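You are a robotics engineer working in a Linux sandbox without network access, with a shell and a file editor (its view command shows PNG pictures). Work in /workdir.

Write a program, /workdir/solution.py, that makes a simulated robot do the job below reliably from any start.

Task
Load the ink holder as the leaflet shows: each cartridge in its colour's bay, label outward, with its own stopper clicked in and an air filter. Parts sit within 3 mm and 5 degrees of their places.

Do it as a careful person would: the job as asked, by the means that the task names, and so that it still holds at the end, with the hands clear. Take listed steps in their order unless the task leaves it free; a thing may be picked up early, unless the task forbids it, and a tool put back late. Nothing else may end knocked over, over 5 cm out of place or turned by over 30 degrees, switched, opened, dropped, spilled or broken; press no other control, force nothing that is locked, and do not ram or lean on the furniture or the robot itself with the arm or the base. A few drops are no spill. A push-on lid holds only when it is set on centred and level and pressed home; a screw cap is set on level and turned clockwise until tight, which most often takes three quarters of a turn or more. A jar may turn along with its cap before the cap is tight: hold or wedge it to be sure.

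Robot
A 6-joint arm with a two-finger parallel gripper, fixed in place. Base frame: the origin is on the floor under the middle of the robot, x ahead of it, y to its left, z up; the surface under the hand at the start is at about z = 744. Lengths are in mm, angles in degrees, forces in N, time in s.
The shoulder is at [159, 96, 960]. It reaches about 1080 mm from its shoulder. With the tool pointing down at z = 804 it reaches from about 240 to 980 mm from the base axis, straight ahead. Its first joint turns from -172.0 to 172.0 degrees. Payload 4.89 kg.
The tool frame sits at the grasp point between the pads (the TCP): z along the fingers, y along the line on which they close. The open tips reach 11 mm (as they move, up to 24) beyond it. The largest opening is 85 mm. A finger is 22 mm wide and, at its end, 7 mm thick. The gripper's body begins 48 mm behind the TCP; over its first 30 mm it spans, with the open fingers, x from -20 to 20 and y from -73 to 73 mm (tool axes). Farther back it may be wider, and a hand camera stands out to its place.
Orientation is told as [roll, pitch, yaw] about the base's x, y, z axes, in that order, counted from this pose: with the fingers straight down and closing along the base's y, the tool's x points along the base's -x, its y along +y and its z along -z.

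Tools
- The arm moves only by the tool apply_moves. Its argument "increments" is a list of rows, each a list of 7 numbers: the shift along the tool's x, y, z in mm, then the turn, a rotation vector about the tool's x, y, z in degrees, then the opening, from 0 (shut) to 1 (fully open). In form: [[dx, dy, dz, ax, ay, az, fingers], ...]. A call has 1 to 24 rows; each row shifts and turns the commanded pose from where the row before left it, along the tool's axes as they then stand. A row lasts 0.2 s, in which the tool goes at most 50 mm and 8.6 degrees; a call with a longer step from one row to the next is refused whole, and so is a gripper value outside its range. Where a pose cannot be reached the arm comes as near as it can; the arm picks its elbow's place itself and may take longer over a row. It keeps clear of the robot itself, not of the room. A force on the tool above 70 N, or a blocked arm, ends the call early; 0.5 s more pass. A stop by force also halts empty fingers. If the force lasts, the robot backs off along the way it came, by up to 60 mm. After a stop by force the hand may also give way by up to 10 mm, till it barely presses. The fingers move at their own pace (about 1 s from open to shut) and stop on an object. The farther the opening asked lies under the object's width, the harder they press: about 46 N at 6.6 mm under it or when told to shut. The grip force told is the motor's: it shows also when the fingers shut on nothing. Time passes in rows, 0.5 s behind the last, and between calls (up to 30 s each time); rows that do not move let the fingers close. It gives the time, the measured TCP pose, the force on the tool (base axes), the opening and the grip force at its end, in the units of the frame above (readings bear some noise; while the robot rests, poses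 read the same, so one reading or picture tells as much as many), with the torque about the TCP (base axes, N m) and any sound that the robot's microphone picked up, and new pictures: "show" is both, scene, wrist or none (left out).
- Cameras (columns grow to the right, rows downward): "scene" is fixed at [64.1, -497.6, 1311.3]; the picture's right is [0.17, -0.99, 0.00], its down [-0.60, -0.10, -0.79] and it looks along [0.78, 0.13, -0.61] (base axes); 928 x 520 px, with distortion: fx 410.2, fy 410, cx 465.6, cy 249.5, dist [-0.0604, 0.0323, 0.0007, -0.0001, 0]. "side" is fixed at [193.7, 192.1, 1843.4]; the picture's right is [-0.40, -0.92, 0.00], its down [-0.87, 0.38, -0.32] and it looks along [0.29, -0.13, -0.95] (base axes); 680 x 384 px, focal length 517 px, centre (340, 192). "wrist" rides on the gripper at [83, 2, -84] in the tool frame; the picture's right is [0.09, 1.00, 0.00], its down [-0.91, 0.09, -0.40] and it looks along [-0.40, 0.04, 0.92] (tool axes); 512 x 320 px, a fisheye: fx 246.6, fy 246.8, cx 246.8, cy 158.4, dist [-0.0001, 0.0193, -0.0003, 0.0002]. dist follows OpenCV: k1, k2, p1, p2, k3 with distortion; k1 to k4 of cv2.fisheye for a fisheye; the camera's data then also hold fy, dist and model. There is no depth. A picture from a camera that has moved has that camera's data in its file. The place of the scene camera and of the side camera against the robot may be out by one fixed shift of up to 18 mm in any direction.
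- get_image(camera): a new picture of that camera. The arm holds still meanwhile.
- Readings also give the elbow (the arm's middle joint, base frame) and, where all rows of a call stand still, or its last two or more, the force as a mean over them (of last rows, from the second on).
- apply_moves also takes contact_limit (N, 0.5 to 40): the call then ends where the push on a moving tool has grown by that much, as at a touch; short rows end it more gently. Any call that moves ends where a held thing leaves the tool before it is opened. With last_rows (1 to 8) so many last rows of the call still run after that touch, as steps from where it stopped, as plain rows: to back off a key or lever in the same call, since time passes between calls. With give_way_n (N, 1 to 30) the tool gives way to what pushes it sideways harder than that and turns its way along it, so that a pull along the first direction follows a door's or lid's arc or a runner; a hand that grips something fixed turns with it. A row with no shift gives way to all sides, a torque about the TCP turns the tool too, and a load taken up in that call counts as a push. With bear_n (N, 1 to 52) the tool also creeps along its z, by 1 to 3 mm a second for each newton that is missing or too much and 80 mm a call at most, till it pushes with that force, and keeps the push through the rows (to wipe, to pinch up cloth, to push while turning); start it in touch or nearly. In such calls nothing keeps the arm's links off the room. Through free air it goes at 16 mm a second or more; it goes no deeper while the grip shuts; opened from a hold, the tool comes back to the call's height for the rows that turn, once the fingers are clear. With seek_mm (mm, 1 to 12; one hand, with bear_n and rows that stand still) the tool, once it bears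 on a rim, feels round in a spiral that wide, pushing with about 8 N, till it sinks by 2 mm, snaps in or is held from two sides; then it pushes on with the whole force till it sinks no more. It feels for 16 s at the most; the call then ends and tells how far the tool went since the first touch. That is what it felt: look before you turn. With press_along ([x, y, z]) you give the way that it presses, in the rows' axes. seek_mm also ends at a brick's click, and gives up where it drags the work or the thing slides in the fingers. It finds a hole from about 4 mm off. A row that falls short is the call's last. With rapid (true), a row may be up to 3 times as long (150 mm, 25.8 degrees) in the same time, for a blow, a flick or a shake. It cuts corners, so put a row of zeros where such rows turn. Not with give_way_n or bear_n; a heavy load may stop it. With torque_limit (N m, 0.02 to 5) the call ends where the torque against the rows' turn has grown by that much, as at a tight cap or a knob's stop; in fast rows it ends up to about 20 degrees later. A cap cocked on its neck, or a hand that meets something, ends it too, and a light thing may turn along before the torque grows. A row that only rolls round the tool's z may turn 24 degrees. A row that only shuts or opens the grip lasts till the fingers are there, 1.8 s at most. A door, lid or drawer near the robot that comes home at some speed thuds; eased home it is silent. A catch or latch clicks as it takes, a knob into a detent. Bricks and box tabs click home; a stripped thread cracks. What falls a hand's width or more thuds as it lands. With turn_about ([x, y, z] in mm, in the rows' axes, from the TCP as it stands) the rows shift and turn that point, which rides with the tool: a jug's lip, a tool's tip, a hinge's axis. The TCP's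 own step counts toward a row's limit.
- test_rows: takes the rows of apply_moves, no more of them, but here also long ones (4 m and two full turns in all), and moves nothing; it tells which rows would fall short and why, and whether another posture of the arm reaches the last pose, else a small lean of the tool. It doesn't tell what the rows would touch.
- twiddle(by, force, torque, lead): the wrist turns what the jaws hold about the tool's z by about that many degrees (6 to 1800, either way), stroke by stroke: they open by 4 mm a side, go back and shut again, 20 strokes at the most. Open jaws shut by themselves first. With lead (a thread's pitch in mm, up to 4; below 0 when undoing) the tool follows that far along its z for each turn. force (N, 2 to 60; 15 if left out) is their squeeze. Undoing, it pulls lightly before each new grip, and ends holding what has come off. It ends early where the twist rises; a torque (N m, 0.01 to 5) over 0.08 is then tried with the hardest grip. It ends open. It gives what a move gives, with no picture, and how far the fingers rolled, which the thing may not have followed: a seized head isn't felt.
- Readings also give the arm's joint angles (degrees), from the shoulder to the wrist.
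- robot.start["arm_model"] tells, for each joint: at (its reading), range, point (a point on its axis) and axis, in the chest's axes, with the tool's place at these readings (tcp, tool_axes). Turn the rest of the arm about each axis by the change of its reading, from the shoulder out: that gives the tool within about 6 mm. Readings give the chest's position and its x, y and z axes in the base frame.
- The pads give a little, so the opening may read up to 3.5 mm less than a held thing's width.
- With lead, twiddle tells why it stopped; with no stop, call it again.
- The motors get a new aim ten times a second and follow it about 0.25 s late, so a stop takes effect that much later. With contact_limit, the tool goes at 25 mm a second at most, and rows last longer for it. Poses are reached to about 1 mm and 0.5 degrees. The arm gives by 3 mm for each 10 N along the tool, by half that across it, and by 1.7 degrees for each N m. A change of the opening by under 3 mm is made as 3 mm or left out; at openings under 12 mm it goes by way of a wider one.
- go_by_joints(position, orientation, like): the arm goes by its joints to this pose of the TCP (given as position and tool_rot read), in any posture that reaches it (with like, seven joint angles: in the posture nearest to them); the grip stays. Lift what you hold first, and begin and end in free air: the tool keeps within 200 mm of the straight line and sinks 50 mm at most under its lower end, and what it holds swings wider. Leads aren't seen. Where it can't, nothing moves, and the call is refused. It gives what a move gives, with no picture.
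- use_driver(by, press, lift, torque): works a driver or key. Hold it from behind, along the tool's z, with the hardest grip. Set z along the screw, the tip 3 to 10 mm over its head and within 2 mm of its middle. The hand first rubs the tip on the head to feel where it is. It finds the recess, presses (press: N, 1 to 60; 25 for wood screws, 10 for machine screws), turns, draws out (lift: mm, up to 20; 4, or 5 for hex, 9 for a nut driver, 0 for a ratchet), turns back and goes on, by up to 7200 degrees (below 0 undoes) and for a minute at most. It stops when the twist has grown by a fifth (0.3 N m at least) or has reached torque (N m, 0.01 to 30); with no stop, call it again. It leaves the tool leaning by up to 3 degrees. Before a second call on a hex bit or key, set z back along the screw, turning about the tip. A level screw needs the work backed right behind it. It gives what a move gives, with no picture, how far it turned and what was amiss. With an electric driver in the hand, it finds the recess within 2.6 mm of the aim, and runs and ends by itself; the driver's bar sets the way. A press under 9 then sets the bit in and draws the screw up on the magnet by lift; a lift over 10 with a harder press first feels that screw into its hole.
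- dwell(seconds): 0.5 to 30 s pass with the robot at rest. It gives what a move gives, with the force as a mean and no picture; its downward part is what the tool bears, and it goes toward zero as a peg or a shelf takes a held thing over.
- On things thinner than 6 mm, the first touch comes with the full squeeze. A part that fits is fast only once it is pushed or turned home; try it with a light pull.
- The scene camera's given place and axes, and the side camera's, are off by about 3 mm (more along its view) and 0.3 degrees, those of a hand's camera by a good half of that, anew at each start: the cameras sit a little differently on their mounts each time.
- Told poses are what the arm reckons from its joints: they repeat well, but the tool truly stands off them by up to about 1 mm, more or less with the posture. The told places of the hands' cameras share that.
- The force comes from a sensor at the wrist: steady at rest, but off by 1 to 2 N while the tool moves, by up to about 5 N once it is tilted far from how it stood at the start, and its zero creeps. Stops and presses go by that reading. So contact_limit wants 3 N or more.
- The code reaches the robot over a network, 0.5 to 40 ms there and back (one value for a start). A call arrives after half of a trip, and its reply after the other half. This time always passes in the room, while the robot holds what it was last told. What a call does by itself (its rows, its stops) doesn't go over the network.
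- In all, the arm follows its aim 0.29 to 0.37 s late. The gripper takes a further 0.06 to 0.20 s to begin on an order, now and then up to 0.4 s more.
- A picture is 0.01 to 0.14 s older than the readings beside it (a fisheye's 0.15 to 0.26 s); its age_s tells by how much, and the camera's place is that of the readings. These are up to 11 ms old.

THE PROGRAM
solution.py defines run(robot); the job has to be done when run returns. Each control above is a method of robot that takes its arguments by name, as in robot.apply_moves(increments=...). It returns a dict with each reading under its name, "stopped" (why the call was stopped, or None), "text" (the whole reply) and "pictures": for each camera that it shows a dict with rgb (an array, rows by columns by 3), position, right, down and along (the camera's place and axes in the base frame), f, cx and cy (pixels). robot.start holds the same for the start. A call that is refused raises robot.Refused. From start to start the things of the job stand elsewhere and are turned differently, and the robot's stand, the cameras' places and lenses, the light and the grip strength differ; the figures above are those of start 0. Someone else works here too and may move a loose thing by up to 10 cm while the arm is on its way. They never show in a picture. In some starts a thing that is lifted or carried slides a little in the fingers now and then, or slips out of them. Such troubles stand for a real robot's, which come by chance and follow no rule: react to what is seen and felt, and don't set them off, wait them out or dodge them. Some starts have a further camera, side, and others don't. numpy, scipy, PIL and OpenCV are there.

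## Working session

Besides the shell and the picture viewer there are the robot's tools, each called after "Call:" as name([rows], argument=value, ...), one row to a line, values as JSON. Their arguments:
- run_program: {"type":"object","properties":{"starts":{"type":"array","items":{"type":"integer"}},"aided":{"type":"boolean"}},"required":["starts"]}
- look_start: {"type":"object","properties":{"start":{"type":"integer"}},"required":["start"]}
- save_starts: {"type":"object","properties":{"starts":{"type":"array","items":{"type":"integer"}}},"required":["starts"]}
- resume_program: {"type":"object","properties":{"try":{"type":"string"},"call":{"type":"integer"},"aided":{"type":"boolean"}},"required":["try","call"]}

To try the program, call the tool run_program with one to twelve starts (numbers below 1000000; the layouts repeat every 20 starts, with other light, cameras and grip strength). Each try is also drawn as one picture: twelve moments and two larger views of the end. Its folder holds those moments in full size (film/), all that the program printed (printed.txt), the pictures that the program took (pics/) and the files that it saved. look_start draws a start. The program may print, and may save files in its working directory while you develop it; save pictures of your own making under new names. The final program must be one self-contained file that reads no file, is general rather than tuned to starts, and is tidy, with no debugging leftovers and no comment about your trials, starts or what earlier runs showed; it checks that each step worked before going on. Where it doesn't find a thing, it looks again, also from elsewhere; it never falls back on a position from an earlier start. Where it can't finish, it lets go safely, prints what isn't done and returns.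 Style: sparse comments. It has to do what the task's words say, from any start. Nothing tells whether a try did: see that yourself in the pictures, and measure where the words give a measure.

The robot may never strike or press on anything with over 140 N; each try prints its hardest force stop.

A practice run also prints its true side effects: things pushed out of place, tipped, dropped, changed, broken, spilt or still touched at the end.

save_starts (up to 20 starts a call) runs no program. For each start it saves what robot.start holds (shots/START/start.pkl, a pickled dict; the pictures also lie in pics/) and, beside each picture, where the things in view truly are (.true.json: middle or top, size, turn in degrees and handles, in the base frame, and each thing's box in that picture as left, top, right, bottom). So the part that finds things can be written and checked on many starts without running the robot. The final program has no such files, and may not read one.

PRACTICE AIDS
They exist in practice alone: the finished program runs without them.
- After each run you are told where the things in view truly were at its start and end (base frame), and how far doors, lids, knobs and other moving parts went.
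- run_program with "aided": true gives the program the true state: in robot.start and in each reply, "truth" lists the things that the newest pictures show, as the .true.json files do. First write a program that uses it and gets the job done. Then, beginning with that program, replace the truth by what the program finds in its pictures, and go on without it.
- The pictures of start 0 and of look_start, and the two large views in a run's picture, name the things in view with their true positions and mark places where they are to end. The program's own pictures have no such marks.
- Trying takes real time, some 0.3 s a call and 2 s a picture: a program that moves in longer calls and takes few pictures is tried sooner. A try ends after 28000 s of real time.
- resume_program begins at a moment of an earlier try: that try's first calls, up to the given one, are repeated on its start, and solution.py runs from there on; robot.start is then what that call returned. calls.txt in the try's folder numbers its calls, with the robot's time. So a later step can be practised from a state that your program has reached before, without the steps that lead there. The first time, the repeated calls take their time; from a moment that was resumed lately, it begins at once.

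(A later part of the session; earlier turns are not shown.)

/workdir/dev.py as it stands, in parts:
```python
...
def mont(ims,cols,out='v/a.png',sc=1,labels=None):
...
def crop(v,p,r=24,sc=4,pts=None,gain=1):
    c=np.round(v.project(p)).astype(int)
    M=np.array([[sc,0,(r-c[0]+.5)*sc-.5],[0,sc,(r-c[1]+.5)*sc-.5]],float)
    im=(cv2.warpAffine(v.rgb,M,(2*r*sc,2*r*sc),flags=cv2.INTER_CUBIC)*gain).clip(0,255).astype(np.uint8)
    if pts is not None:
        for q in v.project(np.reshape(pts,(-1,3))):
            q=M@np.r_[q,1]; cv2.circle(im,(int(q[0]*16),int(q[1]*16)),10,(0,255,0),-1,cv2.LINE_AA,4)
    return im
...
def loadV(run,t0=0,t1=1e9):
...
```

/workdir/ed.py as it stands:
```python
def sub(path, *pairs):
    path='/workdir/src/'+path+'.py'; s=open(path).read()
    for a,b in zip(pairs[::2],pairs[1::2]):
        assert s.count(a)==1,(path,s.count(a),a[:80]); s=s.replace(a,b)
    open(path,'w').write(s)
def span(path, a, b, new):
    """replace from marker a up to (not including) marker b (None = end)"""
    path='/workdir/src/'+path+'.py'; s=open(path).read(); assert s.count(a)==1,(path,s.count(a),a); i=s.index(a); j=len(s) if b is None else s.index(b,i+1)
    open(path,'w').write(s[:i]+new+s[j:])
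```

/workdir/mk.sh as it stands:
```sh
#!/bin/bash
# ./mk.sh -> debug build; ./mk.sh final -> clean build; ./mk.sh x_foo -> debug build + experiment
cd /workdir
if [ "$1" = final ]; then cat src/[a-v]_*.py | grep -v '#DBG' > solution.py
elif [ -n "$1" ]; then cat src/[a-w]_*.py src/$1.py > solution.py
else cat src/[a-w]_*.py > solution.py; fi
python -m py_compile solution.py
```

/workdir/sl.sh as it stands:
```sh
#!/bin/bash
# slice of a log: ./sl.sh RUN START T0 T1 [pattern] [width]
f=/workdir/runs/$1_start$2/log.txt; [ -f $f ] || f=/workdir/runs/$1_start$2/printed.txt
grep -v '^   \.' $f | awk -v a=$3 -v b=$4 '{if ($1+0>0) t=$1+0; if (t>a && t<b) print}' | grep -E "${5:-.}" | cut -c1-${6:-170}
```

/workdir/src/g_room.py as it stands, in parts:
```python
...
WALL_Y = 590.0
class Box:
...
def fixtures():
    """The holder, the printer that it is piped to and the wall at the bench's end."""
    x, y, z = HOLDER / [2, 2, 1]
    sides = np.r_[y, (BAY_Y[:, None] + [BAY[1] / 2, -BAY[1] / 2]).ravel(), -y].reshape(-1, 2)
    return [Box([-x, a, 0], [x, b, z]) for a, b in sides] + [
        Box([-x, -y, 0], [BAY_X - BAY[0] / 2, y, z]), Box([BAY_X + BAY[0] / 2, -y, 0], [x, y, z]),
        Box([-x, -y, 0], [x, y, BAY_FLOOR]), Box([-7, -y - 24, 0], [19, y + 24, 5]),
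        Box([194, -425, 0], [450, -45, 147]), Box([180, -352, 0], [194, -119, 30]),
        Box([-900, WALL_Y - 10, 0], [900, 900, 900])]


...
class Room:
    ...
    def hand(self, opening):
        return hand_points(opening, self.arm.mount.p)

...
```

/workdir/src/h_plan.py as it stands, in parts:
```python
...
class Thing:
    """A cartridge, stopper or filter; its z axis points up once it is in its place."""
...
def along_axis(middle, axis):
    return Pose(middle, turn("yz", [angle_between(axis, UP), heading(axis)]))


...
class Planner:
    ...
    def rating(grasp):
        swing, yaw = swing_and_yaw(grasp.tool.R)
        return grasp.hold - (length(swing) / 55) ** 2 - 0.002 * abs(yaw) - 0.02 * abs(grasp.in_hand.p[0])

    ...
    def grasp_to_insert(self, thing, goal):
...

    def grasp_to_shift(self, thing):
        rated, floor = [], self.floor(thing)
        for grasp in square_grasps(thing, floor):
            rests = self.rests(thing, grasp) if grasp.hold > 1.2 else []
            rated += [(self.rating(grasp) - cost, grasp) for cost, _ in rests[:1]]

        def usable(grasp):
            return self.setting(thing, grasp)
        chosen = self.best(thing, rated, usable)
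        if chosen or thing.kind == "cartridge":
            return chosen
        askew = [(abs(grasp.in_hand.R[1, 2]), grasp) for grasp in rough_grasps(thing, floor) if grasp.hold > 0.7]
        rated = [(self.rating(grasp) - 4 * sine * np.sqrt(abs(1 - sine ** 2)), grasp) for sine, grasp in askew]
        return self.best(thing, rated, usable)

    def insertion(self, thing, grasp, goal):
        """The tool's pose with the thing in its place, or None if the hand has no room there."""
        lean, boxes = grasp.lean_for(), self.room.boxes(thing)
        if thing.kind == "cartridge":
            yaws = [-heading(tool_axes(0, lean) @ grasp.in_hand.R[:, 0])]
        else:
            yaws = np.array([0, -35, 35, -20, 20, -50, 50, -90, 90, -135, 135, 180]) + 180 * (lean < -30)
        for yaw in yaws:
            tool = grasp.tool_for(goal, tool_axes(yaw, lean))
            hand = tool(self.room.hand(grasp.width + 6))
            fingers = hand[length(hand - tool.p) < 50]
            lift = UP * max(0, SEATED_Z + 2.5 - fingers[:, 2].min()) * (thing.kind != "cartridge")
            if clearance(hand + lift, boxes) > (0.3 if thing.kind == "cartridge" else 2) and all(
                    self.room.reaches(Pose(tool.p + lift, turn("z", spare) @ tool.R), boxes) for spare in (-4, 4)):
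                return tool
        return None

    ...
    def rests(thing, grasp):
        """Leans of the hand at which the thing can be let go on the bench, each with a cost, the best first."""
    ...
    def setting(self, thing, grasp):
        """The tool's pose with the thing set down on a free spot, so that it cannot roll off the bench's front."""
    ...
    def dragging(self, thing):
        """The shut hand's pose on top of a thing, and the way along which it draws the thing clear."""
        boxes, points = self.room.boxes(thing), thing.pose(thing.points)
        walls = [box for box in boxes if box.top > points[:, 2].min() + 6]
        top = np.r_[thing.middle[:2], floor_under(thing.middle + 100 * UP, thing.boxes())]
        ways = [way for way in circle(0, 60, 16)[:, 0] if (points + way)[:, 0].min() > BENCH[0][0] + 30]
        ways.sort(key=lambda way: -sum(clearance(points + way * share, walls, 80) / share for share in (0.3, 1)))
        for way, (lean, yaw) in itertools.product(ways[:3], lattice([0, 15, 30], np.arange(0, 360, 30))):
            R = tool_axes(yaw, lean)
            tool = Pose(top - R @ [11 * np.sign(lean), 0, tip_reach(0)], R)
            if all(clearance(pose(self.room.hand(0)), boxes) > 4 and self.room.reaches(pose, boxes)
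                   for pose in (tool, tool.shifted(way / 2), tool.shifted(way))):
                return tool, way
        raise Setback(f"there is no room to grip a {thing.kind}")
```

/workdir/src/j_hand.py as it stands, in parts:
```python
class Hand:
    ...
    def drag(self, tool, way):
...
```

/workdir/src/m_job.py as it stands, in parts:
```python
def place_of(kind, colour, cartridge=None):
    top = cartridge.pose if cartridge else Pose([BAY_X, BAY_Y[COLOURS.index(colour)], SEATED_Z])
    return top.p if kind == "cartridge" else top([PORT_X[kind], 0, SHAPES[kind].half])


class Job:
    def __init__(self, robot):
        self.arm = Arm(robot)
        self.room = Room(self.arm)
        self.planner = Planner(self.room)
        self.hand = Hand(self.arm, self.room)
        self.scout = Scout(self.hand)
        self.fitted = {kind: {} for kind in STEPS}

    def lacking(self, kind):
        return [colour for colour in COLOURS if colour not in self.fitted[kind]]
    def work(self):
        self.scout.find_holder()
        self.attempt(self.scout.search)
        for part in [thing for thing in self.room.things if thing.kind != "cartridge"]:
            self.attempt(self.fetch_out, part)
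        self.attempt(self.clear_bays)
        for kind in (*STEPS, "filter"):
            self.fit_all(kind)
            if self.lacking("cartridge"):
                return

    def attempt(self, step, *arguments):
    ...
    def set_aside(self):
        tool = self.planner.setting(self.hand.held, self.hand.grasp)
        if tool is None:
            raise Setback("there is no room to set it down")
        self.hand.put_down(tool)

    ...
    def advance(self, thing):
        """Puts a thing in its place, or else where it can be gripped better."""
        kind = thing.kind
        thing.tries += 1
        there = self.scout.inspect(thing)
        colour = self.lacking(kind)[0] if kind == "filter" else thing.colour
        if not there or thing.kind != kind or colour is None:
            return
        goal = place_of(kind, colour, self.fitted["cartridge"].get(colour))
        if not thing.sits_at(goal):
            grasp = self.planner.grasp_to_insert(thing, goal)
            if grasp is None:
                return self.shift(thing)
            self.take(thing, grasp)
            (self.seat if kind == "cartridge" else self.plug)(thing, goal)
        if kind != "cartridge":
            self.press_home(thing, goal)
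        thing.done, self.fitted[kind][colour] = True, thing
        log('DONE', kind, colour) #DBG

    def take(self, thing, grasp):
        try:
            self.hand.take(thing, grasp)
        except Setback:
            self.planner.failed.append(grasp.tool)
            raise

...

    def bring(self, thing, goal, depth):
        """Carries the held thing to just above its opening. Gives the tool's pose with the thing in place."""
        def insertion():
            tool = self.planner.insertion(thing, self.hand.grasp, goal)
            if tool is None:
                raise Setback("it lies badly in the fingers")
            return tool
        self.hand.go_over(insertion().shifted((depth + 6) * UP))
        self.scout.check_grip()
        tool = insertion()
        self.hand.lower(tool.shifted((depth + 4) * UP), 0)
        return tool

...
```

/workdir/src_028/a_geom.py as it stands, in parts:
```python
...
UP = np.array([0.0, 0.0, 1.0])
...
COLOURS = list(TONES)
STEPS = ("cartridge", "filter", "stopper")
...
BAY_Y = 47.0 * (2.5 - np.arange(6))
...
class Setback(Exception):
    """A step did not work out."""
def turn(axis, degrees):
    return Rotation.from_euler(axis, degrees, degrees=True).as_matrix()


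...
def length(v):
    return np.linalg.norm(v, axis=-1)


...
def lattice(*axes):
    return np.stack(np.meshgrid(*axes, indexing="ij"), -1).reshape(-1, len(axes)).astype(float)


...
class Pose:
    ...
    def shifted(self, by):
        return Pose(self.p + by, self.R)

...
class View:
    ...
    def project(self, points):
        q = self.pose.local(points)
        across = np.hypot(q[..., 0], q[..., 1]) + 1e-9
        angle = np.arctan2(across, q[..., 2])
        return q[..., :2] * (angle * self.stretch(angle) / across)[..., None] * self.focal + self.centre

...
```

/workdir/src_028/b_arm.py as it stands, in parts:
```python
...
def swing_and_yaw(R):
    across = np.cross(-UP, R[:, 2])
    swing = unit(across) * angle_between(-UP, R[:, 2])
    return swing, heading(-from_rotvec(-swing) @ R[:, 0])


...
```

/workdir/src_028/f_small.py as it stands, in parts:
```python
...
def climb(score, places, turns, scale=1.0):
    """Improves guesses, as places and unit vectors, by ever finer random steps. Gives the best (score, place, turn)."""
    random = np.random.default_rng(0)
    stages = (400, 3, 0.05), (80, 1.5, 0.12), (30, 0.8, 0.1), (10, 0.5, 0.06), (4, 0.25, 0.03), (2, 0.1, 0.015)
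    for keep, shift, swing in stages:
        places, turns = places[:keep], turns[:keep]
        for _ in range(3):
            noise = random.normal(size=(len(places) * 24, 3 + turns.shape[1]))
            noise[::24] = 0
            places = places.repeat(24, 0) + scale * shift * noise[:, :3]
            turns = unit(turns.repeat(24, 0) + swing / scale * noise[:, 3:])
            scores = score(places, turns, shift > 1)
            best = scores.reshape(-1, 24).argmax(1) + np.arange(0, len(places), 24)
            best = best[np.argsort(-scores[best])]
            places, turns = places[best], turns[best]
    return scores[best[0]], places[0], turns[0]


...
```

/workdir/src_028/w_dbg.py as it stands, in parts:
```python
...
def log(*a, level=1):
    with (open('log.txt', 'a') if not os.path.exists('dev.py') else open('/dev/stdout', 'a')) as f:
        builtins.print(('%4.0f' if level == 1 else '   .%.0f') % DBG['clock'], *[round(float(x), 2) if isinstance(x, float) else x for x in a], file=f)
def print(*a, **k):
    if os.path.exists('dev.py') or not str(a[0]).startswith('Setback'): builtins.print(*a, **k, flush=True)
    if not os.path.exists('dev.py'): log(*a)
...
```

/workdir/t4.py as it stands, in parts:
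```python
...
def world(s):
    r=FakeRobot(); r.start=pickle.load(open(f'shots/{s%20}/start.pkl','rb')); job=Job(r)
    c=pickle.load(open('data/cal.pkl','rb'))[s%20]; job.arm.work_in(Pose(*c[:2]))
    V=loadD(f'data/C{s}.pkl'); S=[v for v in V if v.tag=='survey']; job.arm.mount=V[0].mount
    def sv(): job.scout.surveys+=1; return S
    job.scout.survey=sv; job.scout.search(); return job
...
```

```bash
cd /workdir && grep -n "def spot_parts" -A32 src/f_small.py; grep -n "def fit_resting" -A40 src/f_small.py; cat t8.py; cat ed.py
```

```text
160:def spot_parts(views, boxes):
161-    """Places on the bench and on what stands on it where a small part may lie, the likeliest first."""
162-    spots = []
163-    for z, low, high in ((8, *BENCH), (19, *BENCH), (30, (-262, -560), (200, -100)),
164-                         (54, (-60, -160), (60, 160)), (115, (-40, -150), (50, 150))):
165-        xs, ys = np.arange(low[0], high[0], 2.0), np.arange(low[1], high[1], 2.0)
166-        places, scores = peaks(blob_map(views, xs, ys, z, [box for box in boxes if box.top > z + 8]), xs, ys, 8, 0.06)
167-        places = np.c_[places, np.full(len(places), z)]
168-        free = np.min([box.distance(places) for box in boxes], 0) > 2
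169-        resting = z - floor_under(places, boxes) < 22
170-        spots += zip(scores[free & resting], places[free & resting])
171-    kept = []
172-    for _, place in best_first(spots):
173-        if all(length((place - other) * [1, 1, 0.5]) > 14 for other in kept):
174-            kept.append(place)
175-    return kept
176-
177-
178-def bay_oddness(views):
179-    """How much each bay's floor, seen from straight above, differs from the others'."""
180-    floors = []
181-    for view, y in zip(views, BAY_Y):
182-        image, _ = plan_view(view, view.rgb.mean(-1), Pose([BAY_X, y, 20]), np.arange(-26, 26.5), np.arange(-12, 12.5))
183-        image = np.log(cv2.GaussianBlur(image, (0, 0), 1.5) + 2)
184-        floors.append(image - cv2.GaussianBlur(image, (0, 0), 4))
185-    return np.percentile(np.abs(floors - np.median(floors, 0)), 97, axis=(1, 2))
132:def fit_resting(views, place, floor, boxes):
133-    """The stopper or filter that best explains a place on a level floor: (score, kind, middle, axis)."""
134-    patches = [Patch(view, place, boxes) for view in views]
135-    walls = [box for box in boxes if box.distance(place) < 25 and box.top > floor + 8]
136-    angles = [*lattice([62, 90, 122], np.arange(0, 360, 20)), *[(0, 0), (180, 0)] * 3]
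137-    guesses = Rotation.from_euler("yz", angles, degrees=True).apply(UP)
138-
139-    def resting(axes):
140-        in_port = (floor > SEATED_Z - 2) & (abs(axes[..., 2]) > 0.95)
141-        return floor + np.where(in_port, shape.half, shape.depth(axes))
142-
143-    def misplaced(middles, axes):
144-        gap = middles[:, 2] - resting(axes)
145-        sunk = sum(np.maximum(5 - wall.distance(middles), 0) + np.maximum(-wall.distance(middles - shape.tip * axes), 0)
146-                   for wall in walls)
147-        return 0.003 * abs(gap) + 0.03 * (np.maximum(abs(gap - 1) - 2, 0) + sunk)
148-
149-    fits = []
150-    for kind, shape in SHAPES.items():
151-        middles = np.c_[np.tile(place[:2], (len(guesses), 1)), resting(guesses)]
152-        score, middle, axis = fit_part(patches, shape, middles, guesses, misplaced)
153-        axis = unit(axis * ([0, 0, 1] if abs(axis[2]) > 0.98 else [1, 1, 0] if abs(axis[2]) < 0.14 else 1))
154-        if middle[2] < resting(axis) + 1:
155-            middle[2] = resting(axis)
156-        fits.append((score, kind, middle, axis))
157-    return max(fits, key=first)
158-
159-
160-def spot_parts(views, boxes):
161-    """Places on the bench and on what stands on it where a small part may lie, the likeliest first."""
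162-    spots = []
163-    for z, low, high in ((8, *BENCH), (19, *BENCH), (30, (-262, -560), (200, -100)),
164-                         (54, (-60, -160), (60, 160)), (115, (-40, -150), (50, 150))):
165-        xs, ys = np.arange(low[0], high[0], 2.0), np.arange(low[1], high[1], 2.0)
166-        places, scores = peaks(blob_map(views, xs, ys, z, [box for box in boxes if box.top > z + 8]), xs, ys, 8, 0.06)
167-        places = np.c_[places, np.full(len(places), z)]
168-        free = np.min([box.distance(places) for box in boxes], 0) > 2
169-        resting = z - floor_under(places, boxes) < 22
170-        spots += zip(scores[free & resting], places[free & resting])
171-    kept = []
172-    for _, place in best_first(spots):
from t4 import *
rng=np.random.default_rng(2)
import collections
for s in map(int,sys.argv[1:]):
    job=world(s); P=job.planner; room=job.room; res=collections.Counter()
    for t in room.things:
        if t.kind=='cartridge': t.pose=Pose(place_of('cartridge',t.colour))
    for kind in ('filter','stopper'):
     for col,c in zip(COLOURS,[t for t in room.things if t.kind==kind]):
      p0=c.pose.p.copy(); col=c.colour or col; goal=place_of(kind,col)
      for k in range(3):
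        while True:
            tilt=rng.choice([90,90,180,120] if kind=='stopper' else [90,129,50]); ax=turn('yz',[tilt,rng.uniform(0,360)])@UP
            u=rng.random(); p=np.r_[(p0*u+(1-u)*goal)[:2]+rng.normal(size=2)*50,200]; fl=floor_under(p,room.fixed); p[2]=fl+SHAPES[kind].depth(ax)
            c.pose=along_axis(p,ax)
            if clearance(c.pose(c.points),room.boxes(c))>-0.1 and p[0]>-240 and fl<50: break
        seq=''
        for step in range(4):
            if P.grasp_to_insert(c,goal): seq+='.'; break
            g=P.grasp_to_shift(c)
            if g:
                c.pose=P.setting(c,g)@g.in_hand; seq+='s'
                ax=c.pose.R[:,2]; ax=unit(ax*[1,1,0]) if 60<c.tilt<110 else ax; c.pose=along_axis(np.r_[c.pose.p[:2],SHAPES[kind].depth(ax)],ax)
            else:
                try: tool,way=P.dragging(c); c.pose=c.pose.shifted(way); seq+='d'
                except Setback: seq+='X'; break
        res[seq]+=1
        if not seq.endswith('.') or 'd' in seq: print('  ',s,kind,col,tilt,p,heading(ax)//1,seq,c.middle,round(c.tilt))
      c.pose=Pose(goal)
    print(s,dict(res))
def sub(path, *pairs):
    path='/workdir/src/'+path+'.py'; s=open(path).read()
    for a,b in zip(pairs[::2],pairs[1::2]):
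        assert s.count(a)==1,(path,s.count(a),a[:80]); s=s.replace(a,b)
    open(path,'w').write(s)
def span(path, a, b, new):
    """replace from marker a up to (not including) marker b (None = end)"""
    path='/workdir/src/'+path+'.py'; s=open(path).read(); assert s.count(a)==1,(path,s.count(a),a); i=s.index(a); j=len(s) if b is None else s.index(b,i+1)
    open(path,'w').write(s[:i]+new+s[j:])
```

```bash
cd /workdir && ./sl.sh 030 411 100 400 'search|inspect|met|Setback|take|put' 260 | cut -c1-420; grep -n "def world" -A22 t4.py
```

```text
 110 search [('c', 'cyan', 148, 475, 95, 0), ('c', 'magenta', -35, 405, 95, 0), ('c', 'grey', -145, 314, 95, 0), ('c', 'black', -207, 102, 95, 0), ('c', 'yellow', 69, 322, 95, 0), ('c', 'orange', 90, 178, 95, 0), ('s', 'magenta', 161, -82, 8, 180), ('f', None,
 157 inspect True stopper magenta [160.5 -81.4   6. ] tilt 180 head 0 [-5. 11. -6.]
 171 met 3.61 [152.4 -81.4  30.6] (array([  0.1, -20. ,   0. ]), -0.12971150111936597) [-0.6 -0.4  1. ] stopped in row 6: the force on the tool changed by as much as was asked; the commanded pose now lies on the row's line, as far along as the tool got
 171 Setback: the fingers met something.
 185 inspect True stopper black [-118.2 -350.     7.5] tilt 90 head 10 [-7.  0. -1.]
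 201 take stopper black sq True lean 90 hold 4.5 [ 0.   0.  17.2] -> [-0.2  0.  17.2] left -1.2 open 29.0 w 14.7 63.3
 213 put down [-153.3 -150.    25.5] left -0.5 14.7
 232 inspect True stopper yellow [102.4   2.7   7.5] tilt 90 head -173 [-3.  1. 13.]
 247 take stopper yellow sq True lean -90 hold 4.5 [ 0.   0.  17.2] -> [ 0.1  0.2 19.8] left 2.6 open 29.0 w 14.7 63.7
 262 put down [-153.4  -50.    27.3] left 1.0 14.7
 282 inspect True stopper cyan [ 112.3 -420.8    7.5] tilt 90 head -93 [-2. -9. -3.]
 304 take stopper cyan sq True lean -96 hold 4.5 [-0.   0.  18.3] -> [ 0.9 -0.1 18.4] left -1.4 open 29.0 w 14.7 63.4
 321 put down [-150.7 -350.    26.5] left -0.1 14.7
 345 inspect True filter None [ 67.  -98.8   9.5] tilt 90 head -93 
 362 met 4.24 [ 67.1 -96.9  28.1] (array([-0.1,  0. ,  0. ]), -0.0473442035270715) [-0.9  0.3  0.7] stopped in row 5: the force on the tool changed by as much as was asked; the commanded pose now lies on the row's line, as far along as the tool got
 362 Setback: the fingers met something.
 373 inspect True stopper None [  17.9 -121.8   19.5] tilt 90 head -109 [-6. -1. -1.]
 373 Setback: there is no room to grip a stopper.
4:def world(s):
5-    r=FakeRobot(); r.start=pickle.load(open(f'shots/{s%20}/start.pkl','rb')); job=Job(r)
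6-    c=pickle.load(open('data/cal.pkl','rb'))[s%20]; job.arm.work_in(Pose(*c[:2]))
7-    V=loadD(f'data/C{s}.pkl'); S=[v for v in V if v.tag=='survey']; job.arm.mount=V[0].mount
8-    def sv(): job.scout.surveys+=1; return S
9-    job.scout.survey=sv; job.scout.search(); return job
10-if __name__=='__main__':
11-  for s in map(int,sys.argv[1:]):
12-    job=world(s); P=job.planner; room=job.room
13-    for kind in job.fitted:
14-      for k,t in enumerate(sorted([t for t in room.things if t.kind==kind],key=lambda t:COLOURS.index(t.colour) if t.colour else 0)):
15-        k=COLOURS.index(t.colour) if t.colour else k%6
16-        goal=np.array([BAY_X,BAY_Y[k],SEATED_Z])+(0 if kind=='cartridge' else np.array([PORT_X[kind],0,SHAPES[kind].half]))
17-        t0=time.time(); v=room.vantage(t.pose.p,t,[]); t1=time.time(); g=P.grasp_to_insert(t,goal); mode='ins'
18-        if g is None: g=P.grasp_to_shift(t); mode='SHIFT'
19-        if g is None: print(kind,t.colour,t.pose.p,'NONE',time.time()-t1)
20-        else:
21-            e=P.insertion(t,g,goal) if mode=='ins' else P.setting(t,g); t2=time.time()
22-            R=room.route(g.tool,e,np.r_[room.hand(g.width),g.in_hand(t.points)],room.boxes(t),True)
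23-            f=lambda T:'yaw %4.0f lean %3.0f'%(swing_and_yaw(T.R)[1],heading([-T.R[2,2],-T.R[2,0]]))
24-            print(kind[:4],t.colour,'tilt %.0f'%t.tilt,mode,g.square,f(g.tool),'->',f(e),'w',g.width,g.opening,'hold %.1f entry %.1f'%(g.hold,g.overhang(t,e.R)),g.in_hand.p,'zmax %.0f'%max(p.p[2] for p in R),'t %.1f %.1f %.1f'%(t1-t0,t2-t1,time.time()-t2))
25-        t.pose=Pose(goal)
```

```bash
cd /workdir && cat lg.sh; for d in runs/030_*; do echo "== $d $(tail -1 $d/log.txt | cut -c1-40)"; [ $d = runs/030_start411 ] || grep -E "Setback|sides| met " $d/log.txt | cut -c1-130; done
```

```text
#!/bin/bash
# condensed log: ./lg.sh RUN [pattern]
for d in /workdir/runs/$1_start*; do echo "== $(basename $d)"; grep -E "${2:-Setback|Gave|STOP|TEXT|inspect False|END|Not done|Traceback|Error|drag|met }" $d/log.txt | cut -c1-${3:-170}; done
== runs/030_start400 2057 The holder is loaded.
 127 sides [-18.1 373.4  95. ] [ 5.8  9.9 15.7 11.  12.7  2.5]
 150 sides [-166.    26.5   95. ] [ 2.3 12.8 16.4 11.1 12.2  8.1]
 168 sides [ 14.  449.8  95. ] [16.8 24.   0.5 20.4 13.6 15.8]
 220 met 3.62 [ 133.  -131.4   29.3] (array([ 1.6, -5.9,  0. ]), 13.92684661813379) [-1.2  0.5  0.3] stopped in row 6: the force o
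 220 Setback: the fingers met something.
 368 Setback: it slipped out of the fingers.
 700 STOP stopped in row 2: it sank and bears again, or is held from two sides [  4.3  69.4 101.1] [-0.7, 0.8, 176.3]
1270 STOP stopped in row 2: it sank and bears again, or is held from two sides [ 21.4 -70.9 138.5] [0.1, 0.1, -3.6]
1518 Setback: it has slid in the fingers.
== runs/030_start411 3538 Not done: stopper for magenta.
== runs/030_start420 2002 The holder is loaded.
 126 sides [ 15.1 449.7  95. ] [16.8 23.9  0.3 20.3 13.6 15.5]
 178 met 4.09 [ 133.7 -131.2   29.8] (array([ 1.5, -5.7,  0. ]), 13.92205167634652) [0.  0.  0.1] stopped in row 5: the force on t
 178 Setback: the fingers met something.
== runs/030_start421 1822 The holder is loaded.
 130 sides [-135.6   56.    95. ] [13.7 21.3  9.3 11.8  4.8 11.9]
 258 Setback: there is no room to grip a stopper.
1132 STOP stopped in row 2: it sank and bears again, or is held from two sides [ 21.  -69.6 132.3] [0.0, -0.2, 5.8]
1590 STOP stopped in row 2: it sank and bears again, or is held from two sides [-23.6 -58.8 124.4] [-0.1, 73.0, 150.7]
== runs/030_start424 1594 The holder is loaded.
 248 Setback: it slipped out of the fingers.
== runs/030_start425 2101 The holder is loaded.
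 420 Setback: it did not find the opening.
 460 Setback: it slipped out of the fingers.
 607 Setback: it slipped out of the fingers.
1621 STOP stopped in row 2: it sank and bears again, or is held from two sides [  21.7 -118.2  134.1] [0.0, -0.1, 1.9]
== runs/030_start426 2089 The holder is loaded.
 128 sides [ 23.3 468.1  95. ] [ 7.9  9.2 16.  12.  13.8  0.4]
 472 Setback: it slipped out of the fingers.
 570 sides [ 23.4 468.1  95. ] [ 8.   9.2 16.  11.9 13.8  0.4]
 851 Setback: it slipped out of the fingers.
 908 STOP stopped in row 2: it sank and bears again, or is held from two sides [ 19.3 116.5 132.9] [-0.2, -0.6, 6.6]
 982 STOP stopped in row 2: it sank and bears again, or is held from two sides [  5.7  60.4 124.2] [-0.1, 73.1, -138.7]
1561 STOP stopped in row 2: it sank and bears again, or is held from two sides [-28.2  71.  124.1] [0.0, -73.4, 6.6]
1649 STOP stopped in row 2: it sank and bears again, or is held from two sides [-23.7  34.7 124. ] [0.0, 73.3, 151.5]
1711 Setback: it slipped out of the fingers.
1758 STOP stopped in row 2: it sank and bears again, or is held from two sides [-23.5 -58.9 124.2] [0.5, 73.2, 151.7]
== runs/030_start429 2170 The holder is loaded.
 126 sides [-76.5 250.5  95. ] [13.2 18.1 20.6  0.2  8.8 11.8]
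 379 met 9.08 [ 78.2 -29.4  35.5] (array([-17.2,  31.8,   0. ]), 28.274981876361217) [ 1.2 -1.  -0.2] stopped in row 12: the force
 379 Setback: the fingers met something.
 401 Setback: there is no room to grip a stopper.
 769 met 7.3 [ 77.6 -29.9  33.9] (array([-17.5,  31.6,   0. ]), -151.52725222849665) [ 1.4 -0.6 -0.7] stopped in row 3: the force 
 769 Setback: the fingers met something.
1901 Setback: the fingers did not close on it as planned.
== runs/030_start431 2082 The holder is loaded.
 168 met 3.91 [150.1 -82.   30.9] (array([ -0.1, -20. ,   0. ]), 0.04136366691688314) [-0.3 -0.9  1.5] stopped in row 6: the force
 168 Setback: the fingers met something.
 334 Setback: there is no room to grip a stopper.
== runs/030_start432 1759 The holder is loaded.
 147 Setback: there is no room to grip a stopper.
 550 Setback: the cartridge did not reach its bay's floor.
 984 STOP stopped in row 2: it sank and bears again, or is held from two sides [  5.3  62.5 126.2] [0.8, 73.6, -145.6]
== runs/030_start433 1944 The holder is loaded.
 132 sides [-35.7 312.2  95. ] [ 2.5 12.6 15.8 11.1 11.9  7.4]
 172 Setback: there is no room to grip a filter.
1661 STOP stopped in row 2: it sank and bears again, or is held from two sides [-23.6  34.4 124. ] [0.3, 73.3, 148.9]
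1830 STOP stopped in row 2: it sank and bears again, or is held from two sides [-23.4 -58.9 124.1] [0.4, 73.1, 149.2]
1907 STOP stopped in row 2: it sank and bears again, or is held from two sides [ -23.4 -128.8  124.3] [0.2, 73.1, -141.0]
== runs/030_start438 1623 The holder is loaded.
 607 Setback: the fingers did not close on it as planned.
1267 STOP stopped in row 2: it sank and bears again, or is held from two sides [-24.5 128.3 124.5] [-0.6, 72.9, 145.2]
1521 STOP stopped in row 2: it sank and bears again, or is held from two sides [-28.  -71.2 124.5] [-1.6, 73.1, 179.4]
```

```bash
cd /workdir && export OMP_NUM_THREADS=1 && cat > q.py <<'E'
from dev import *
p=np.array([65,20,10.])
print(BAY_Y)
for s,t1 in ((429,420),(411,400)):
    V=[v for v in loadV(f'030_start{s}',0,t1) if length(v.pose.p-p)<380 and v.pose.p[0]>50 and 20<v.project(p)[0]<490 and 20<v.project(p)[1]<300]
    print(s,len(V))
    for name,y0,f in (('cyan',71,lambda c:np.log(c[...,2]+8)-np.log(c[...,0]+8)),('mag',24,lambda c:np.log(c[...,0]+8)+np.log(c[...,2]+8)-2*np.log(c[...,1]+8))):
        out=[]
        for x in range(48,100,5):
            P=lattice([x],np.arange(y0-30,y0+10,.25),np.arange(0,30,.25)); S=0
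            for v in V:
                q=v.project(P); S=S+ndimage.map_coordinates(f(v.rgb.astype(float)),[q[:,1],q[:,0]],order=1)
            out.append(P[np.argmax(S)])
        print(' ',name,' '.join('%d:%.1f/%.1f'%tuple(o) for o in out))
    if s==429:
        W=sorted(V,key=lambda v:length(v.pose.p-p))[:3]
        mont([crop(v,np.array([65,-20,10.]),r=80,sc=2.5*1//1*1.0 and 3,gain=1.3) for v in W],3)
E
python q.py; ./sl.sh 030 429 340 410 'inspect|met|Setback' 150;./sl.sh 030 429 740 840 'inspect|met|Setback|take' 150
```

```text
[ 117.5   70.5   23.5  -23.5  -70.5 -117.5]
429 6
  cyan 48:70.8/7.2 53:70.8/5.2 58:70.8/3.2 63:70.8/2.5 68:70.5/2.8 73:70.2/2.8 78:70.8/2.2 83:70.5/3.0 88:70.2/3.0 93:70.5/2.8 98:70.5/2.5
  mag 48:23.8/7.5 53:23.8/5.2 58:24.0/2.5 63:24.0/1.8 68:24.0/1.8 73:23.8/2.0 78:23.8/2.5 83:23.8/2.5 88:23.8/2.5 93:23.8/2.5 98:23.8/2.5
411 5
  cyan 48:70.5/7.8 53:70.5/6.0 58:70.5/3.2 63:70.5/2.5 68:70.2/3.0 73:70.5/2.5 78:70.0/3.5 83:70.2/3.0 88:70.5/2.5 93:70.5/2.5 98:70.2/3.2
  mag 48:24.2/7.0 53:24.2/6.5 58:24.0/4.2 63:23.8/2.5 68:24.0/3.2 73:24.2/2.0 78:24.0/3.0 83:23.8/2.2 88:24.0/2.5 93:24.0/2.2 98:23.5/2.5
 368 inspect True filter None [ 67.8 -35.2   9.5] tilt 90 head -151 
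 379 met 9.08 [ 78.2 -29.4  35.5] (array([-17.2,  31.8,   0. ]), 28.274981876361217) [ 1.2 -1.  -0.2] stopped in row 12: the force on the tool changed
 379 Setback: the fingers met something.
 401 inspect True stopper magenta [ 149.1 -188.4    7.5] tilt 90 head -114 [-3. 10. -8.]
 401 Setback: there is no room to grip a stopper.
 744 inspect True cartridge grey [   6.5 -117.   107. ] tilt 0 head -0 
 753 inspect True filter None [ 68.1 -35.2   9.5] tilt 90 head -152 
 769 met 7.3 [ 77.6 -29.9  33.9] (array([-17.5,  31.6,   0. ]), -151.52725222849665) [ 1.4 -0.6 -0.7] stopped in row 3: the force on the tool changed 
 769 Setback: the fingers met something.
 785 inspect True filter None [ 67.8 -35.2   9.5] tilt 90 head -152 
 804 take filter None sq True lean -115 hold 2.5 [-2.   0.  21.9] -> [-1.7 -0.1 21.6] left -0.4 open 27.0 w 18.8 45.5
 833 inspect True filter None [-146.1  -25.8    9.5] tilt 90 head -178 
```

View /workdir/v/a.png

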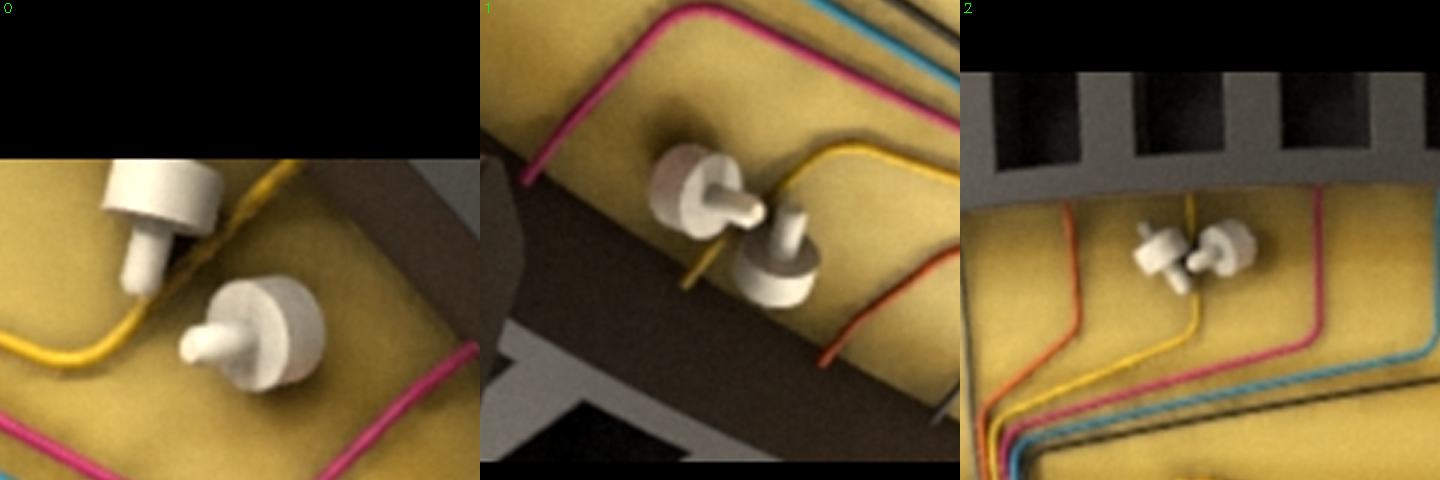

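```bash
cd /workdir && export OMP_NUM_THREADS=1 && grep -c "attempted" src/m_job.py; rm -rf src_030 && cp -r src src_030 && cat > e1.py <<'E'
from ed import *
sub('g_room','''"""The holder, the printer that it is piped to and the wall at the bench's end."""''','''"""The holder, the printer, the ink tubes where they rise to it and the wall at the bench's end."""''',
'''        Box([-900, WALL_Y - 10, 0], [900, 900, 900])]''','''        Box([0, -12, -4], [50, 12, 0], Pose([146, -109, 5.5], turn("y", -11.5))),
        Box([-900, WALL_Y - 10, 0], [900, 900, 900])]''')
sub('h_plan','''    def grasp_to_shift(self, thing):
        rated, floor = [], self.floor(thing)
''','''    def grasp_to_shift(self, thing, anyhow=False):
        """A grasp that takes a thing to a free spot; unless anyhow, one that lays it down handily is preferred."""
        rated, floor = [], self.floor(thing)
''','''self.rating(grasp) - cost, grasp) for cost, _ in rests[:1]]''','''self.rating(grasp) - (0 if anyhow else cost), grasp) for cost, _ in rests[:1]]''')
sub('m_job','''        self.fitted = {kind: {} for kind in STEPS}
''','''        self.fitted = {kind: {} for kind in STEPS}
        self.tried_places = []
''','''            self.attempt(self.fetch_out, part)
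''','''            for _ in range(3):
                if part not in self.room.things or self.attempt(self.fetch_out, part):
                    break
''','''            grasp = self.planner.grasp_to_insert(thing, goal)
            if grasp is None:''','''            grasp = self.planner.grasp_to_insert(thing, goal) if self.failures(thing) < 3 else None
            if grasp is None:''')
span('m_job','    def take(self, thing, grasp):','    def bring(','''    def failures(self, thing):
        """How often the hand has tried in vain to move a thing from where it lies."""
        return sum(length(place - thing.middle) < 8 for place in self.tried_places)

    def take(self, thing, grasp):
        self.tried_places.append(thing.middle)
        try:
            self.hand.take(thing, grasp)
        except Setback:
            self.planner.failed.append(grasp.tool)
            raise
        self.tried_places = [place for place in self.tried_places if length(place - thing.middle) >= 8]

    def shift(self, thing):
        """Moves a thing to where there is more room; where gripping keeps failing, dragging takes turns with it."""
        failures = self.failures(thing)
        grasp = self.planner.grasp_to_shift(thing, failures > 1) if failures < 4 or failures % 2 else None
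        if grasp:
            self.take(thing, grasp)
            self.set_aside()
        else:
            self.tried_places += [thing.middle] * (failures >= 4)
            tool, way = self.planner.dragging(thing)
            self.hand.drag(tool, way)
            thing.pose = thing.pose.shifted(way)

''')
E
python e1.py && head -4 t4.py && cat > t10.py <<'E'
from t4 import *
job=world(111); P=job.planner; room=job.room
print([(t.kind[0],t.colour,*np.round(t.pose.p).astype(int).tolist(),round(t.tilt)) for t in room.things if t.kind!='cartridge'])
c=next(t for t in room.things if t.kind=='stopper' and t.colour=='magenta')
c.pose=along_axis([160.5,-81.5,6],-UP)
for loaded in (0,1):
  if loaded:
    for t in room.things:
        if t.kind=='cartridge': t.pose=Pose(place_of('cartridge',t.colour))
    for t,col in zip([t for t in room.things if t.kind=='filter'],COLOURS): t.pose=Pose(place_of('filter',col))
  for sill in (0,5):
    for anyhow in (False,True):
        c.sill=sill; g=P.grasp_to_shift(c,anyhow)
        if g is None: print(loaded,sill,anyhow,None); continue
        e=P.setting(c,g)
        print(loaded,sill,anyhow,g.square,g.tool.p,swing_and_yaw(g.tool.R),g.opening,'hold %.1f'%g.hold,'tips %.1f'%g.tool(room.hand(g.opening))[:,2].min(),'rest tilt %.0f'%Thing('stopper',e@g.in_hand).tilt)
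  print('drag',[getattr(x,'p',x) for x in P.dragging(c)])
E
python t10.py
```

```text
0
from dev import *
np.set_printoptions(precision=1)
class FakeRobot: pass
def world(s):
[('f', None, 143, -310, 18, 0), ('s', 'magenta', 159, -79, 8, 180), ('f', None, 78, -167, 18, 0), ('f', None, -85, 1, 18, 0), ('s', 'orange', -130, -274, 8, 90), ('f', None, -212, -110, 18, 0), ('s', 'black', -118, -349, 8, 90), ('s', 'grey', 17, -121, 21, 90), ('f', None, -85, -410, 18, 0), ('s', 'cyan', 112, -420, 8, 90), ('s', 'yellow', 80, 10, 9, 102), ('f', None, 67, -108, 11, 90)]
0 0 False True [151.4 -72.4  26. ] (array([-28.3, -28.3,   0. ]), 135.0) 29.0 hold 1.7 tips 0.7 rest tilt 118
0 0 True True [151.4 -72.4  26. ] (array([-28.3, -28.3,   0. ]), 135.0) 29.0 hold 1.7 tips 0.7 rest tilt 118
0 5 False False [153.9 -78.8  31.9] (array([ -6.9, -16.6,   0. ]), -22.500000000000004) 29.0 hold 4.0 tips 5.8 rest tilt 180
0 5 True False [153.9 -78.8  31.9] (array([ -6.9, -16.6,   0. ]), -22.500000000000004) 29.0 hold 4.0 tips 5.8 rest tilt 180
drag [array([157.9, -81.5,  46.5]), array([-23. ,  55.4,   0. ])]
1 0 False False [151.  -69.1  26.5] (array([-28.6, -21.9,   0. ]), -52.50000000000001) 29.0 hold 4.0 tips 0.7 rest tilt 180
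1 0 True False [151.  -69.1  26.5] (array([-28.6, -21.9,   0. ]), -52.50000000000001) 29.0 hold 4.0 tips 0.7 rest tilt 180
1 5 False False [149.9 -70.9  31.9] (array([-12.7, -12.7,   0. ]), -45.0) 29.0 hold 1.5 tips 5.8 rest tilt 180
1 5 True False [149.9 -70.9  31.9] (array([-12.7, -12.7,   0. ]), -45.0) 29.0 hold 1.5 tips 5.8 rest tilt 180Traceback (most recent call last):
  File "/workdir/t10.py", line 17, in <module>
    print('drag',[getattr(x,'p',x) for x in P.dragging(c)])
                                            ~~~~~~~~~~^^^
  File "/workdir/src/h_plan.py", line 275, in dragging
    raise Setback(f"there is no room to grip a {thing.kind}")
dev.Setback: there is no room to grip a stopper
```

```bash
cd /workdir && export OMP_NUM_THREADS=1 && cat > e1.py <<'E'
from ed import *
sub('h_plan','''        raise Setback(f"there is no room to grip a {thing.kind}")''','''        return None''',
'''and the way along which it draws the thing clear."""''','''and the way along which it draws the thing clear; or None."""''')
sub('m_job','''            for _ in range(3):
                if part not in self.room.things or self.attempt(self.fetch_out, part):
                    break
''','''            for failures in range(3):
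                if part in self.room.things and self.failures(part) == failures:
                    self.attempt(self.fetch_out, part)
''')
span('m_job','        failures = self.failures(thing)\n','    def bring(','''        failures = self.failures(thing)
        grasp = self.planner.grasp_to_shift(thing, failures > 1)
        dragging = self.planner.dragging(thing) if grasp is None or (failures > 3 and failures % 2 == 0) else None
        if dragging:
            tool, way = dragging
            self.tried_places.append(thing.middle)
            self.hand.drag(tool, way)
            thing.pose = thing.pose.shifted(way)
        elif grasp:
            self.take(thing, grasp)
            self.set_aside()
        else:
            raise Setback(f"there is no room to grip a {thing.kind}")

''')
E
python e1.py && ./mk.sh final && python lint.py; ./mk.sh; python chk.py 030; cat chk.py
```

```text
unused global []
# end pictures of a run: python chk.py RUN -> v/a.png
exec(open('/workdir/dev.py').read())
import re
ims=[];L=[]
for d in sorted(glob.glob(f'runs/{sys.argv[1]}_start*')):
    f=sorted(glob.glob(d+'/pics/*wrist.png'),key=lambda s:int(re.search(r'(\d+)_wrist',s).group(1)))[-1]
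    ims.append(cv2.imread(f)[95:205,125:385,::-1]);L.append(d[-3:])
mont(ims,3,sc=1.7,labels=L)
```

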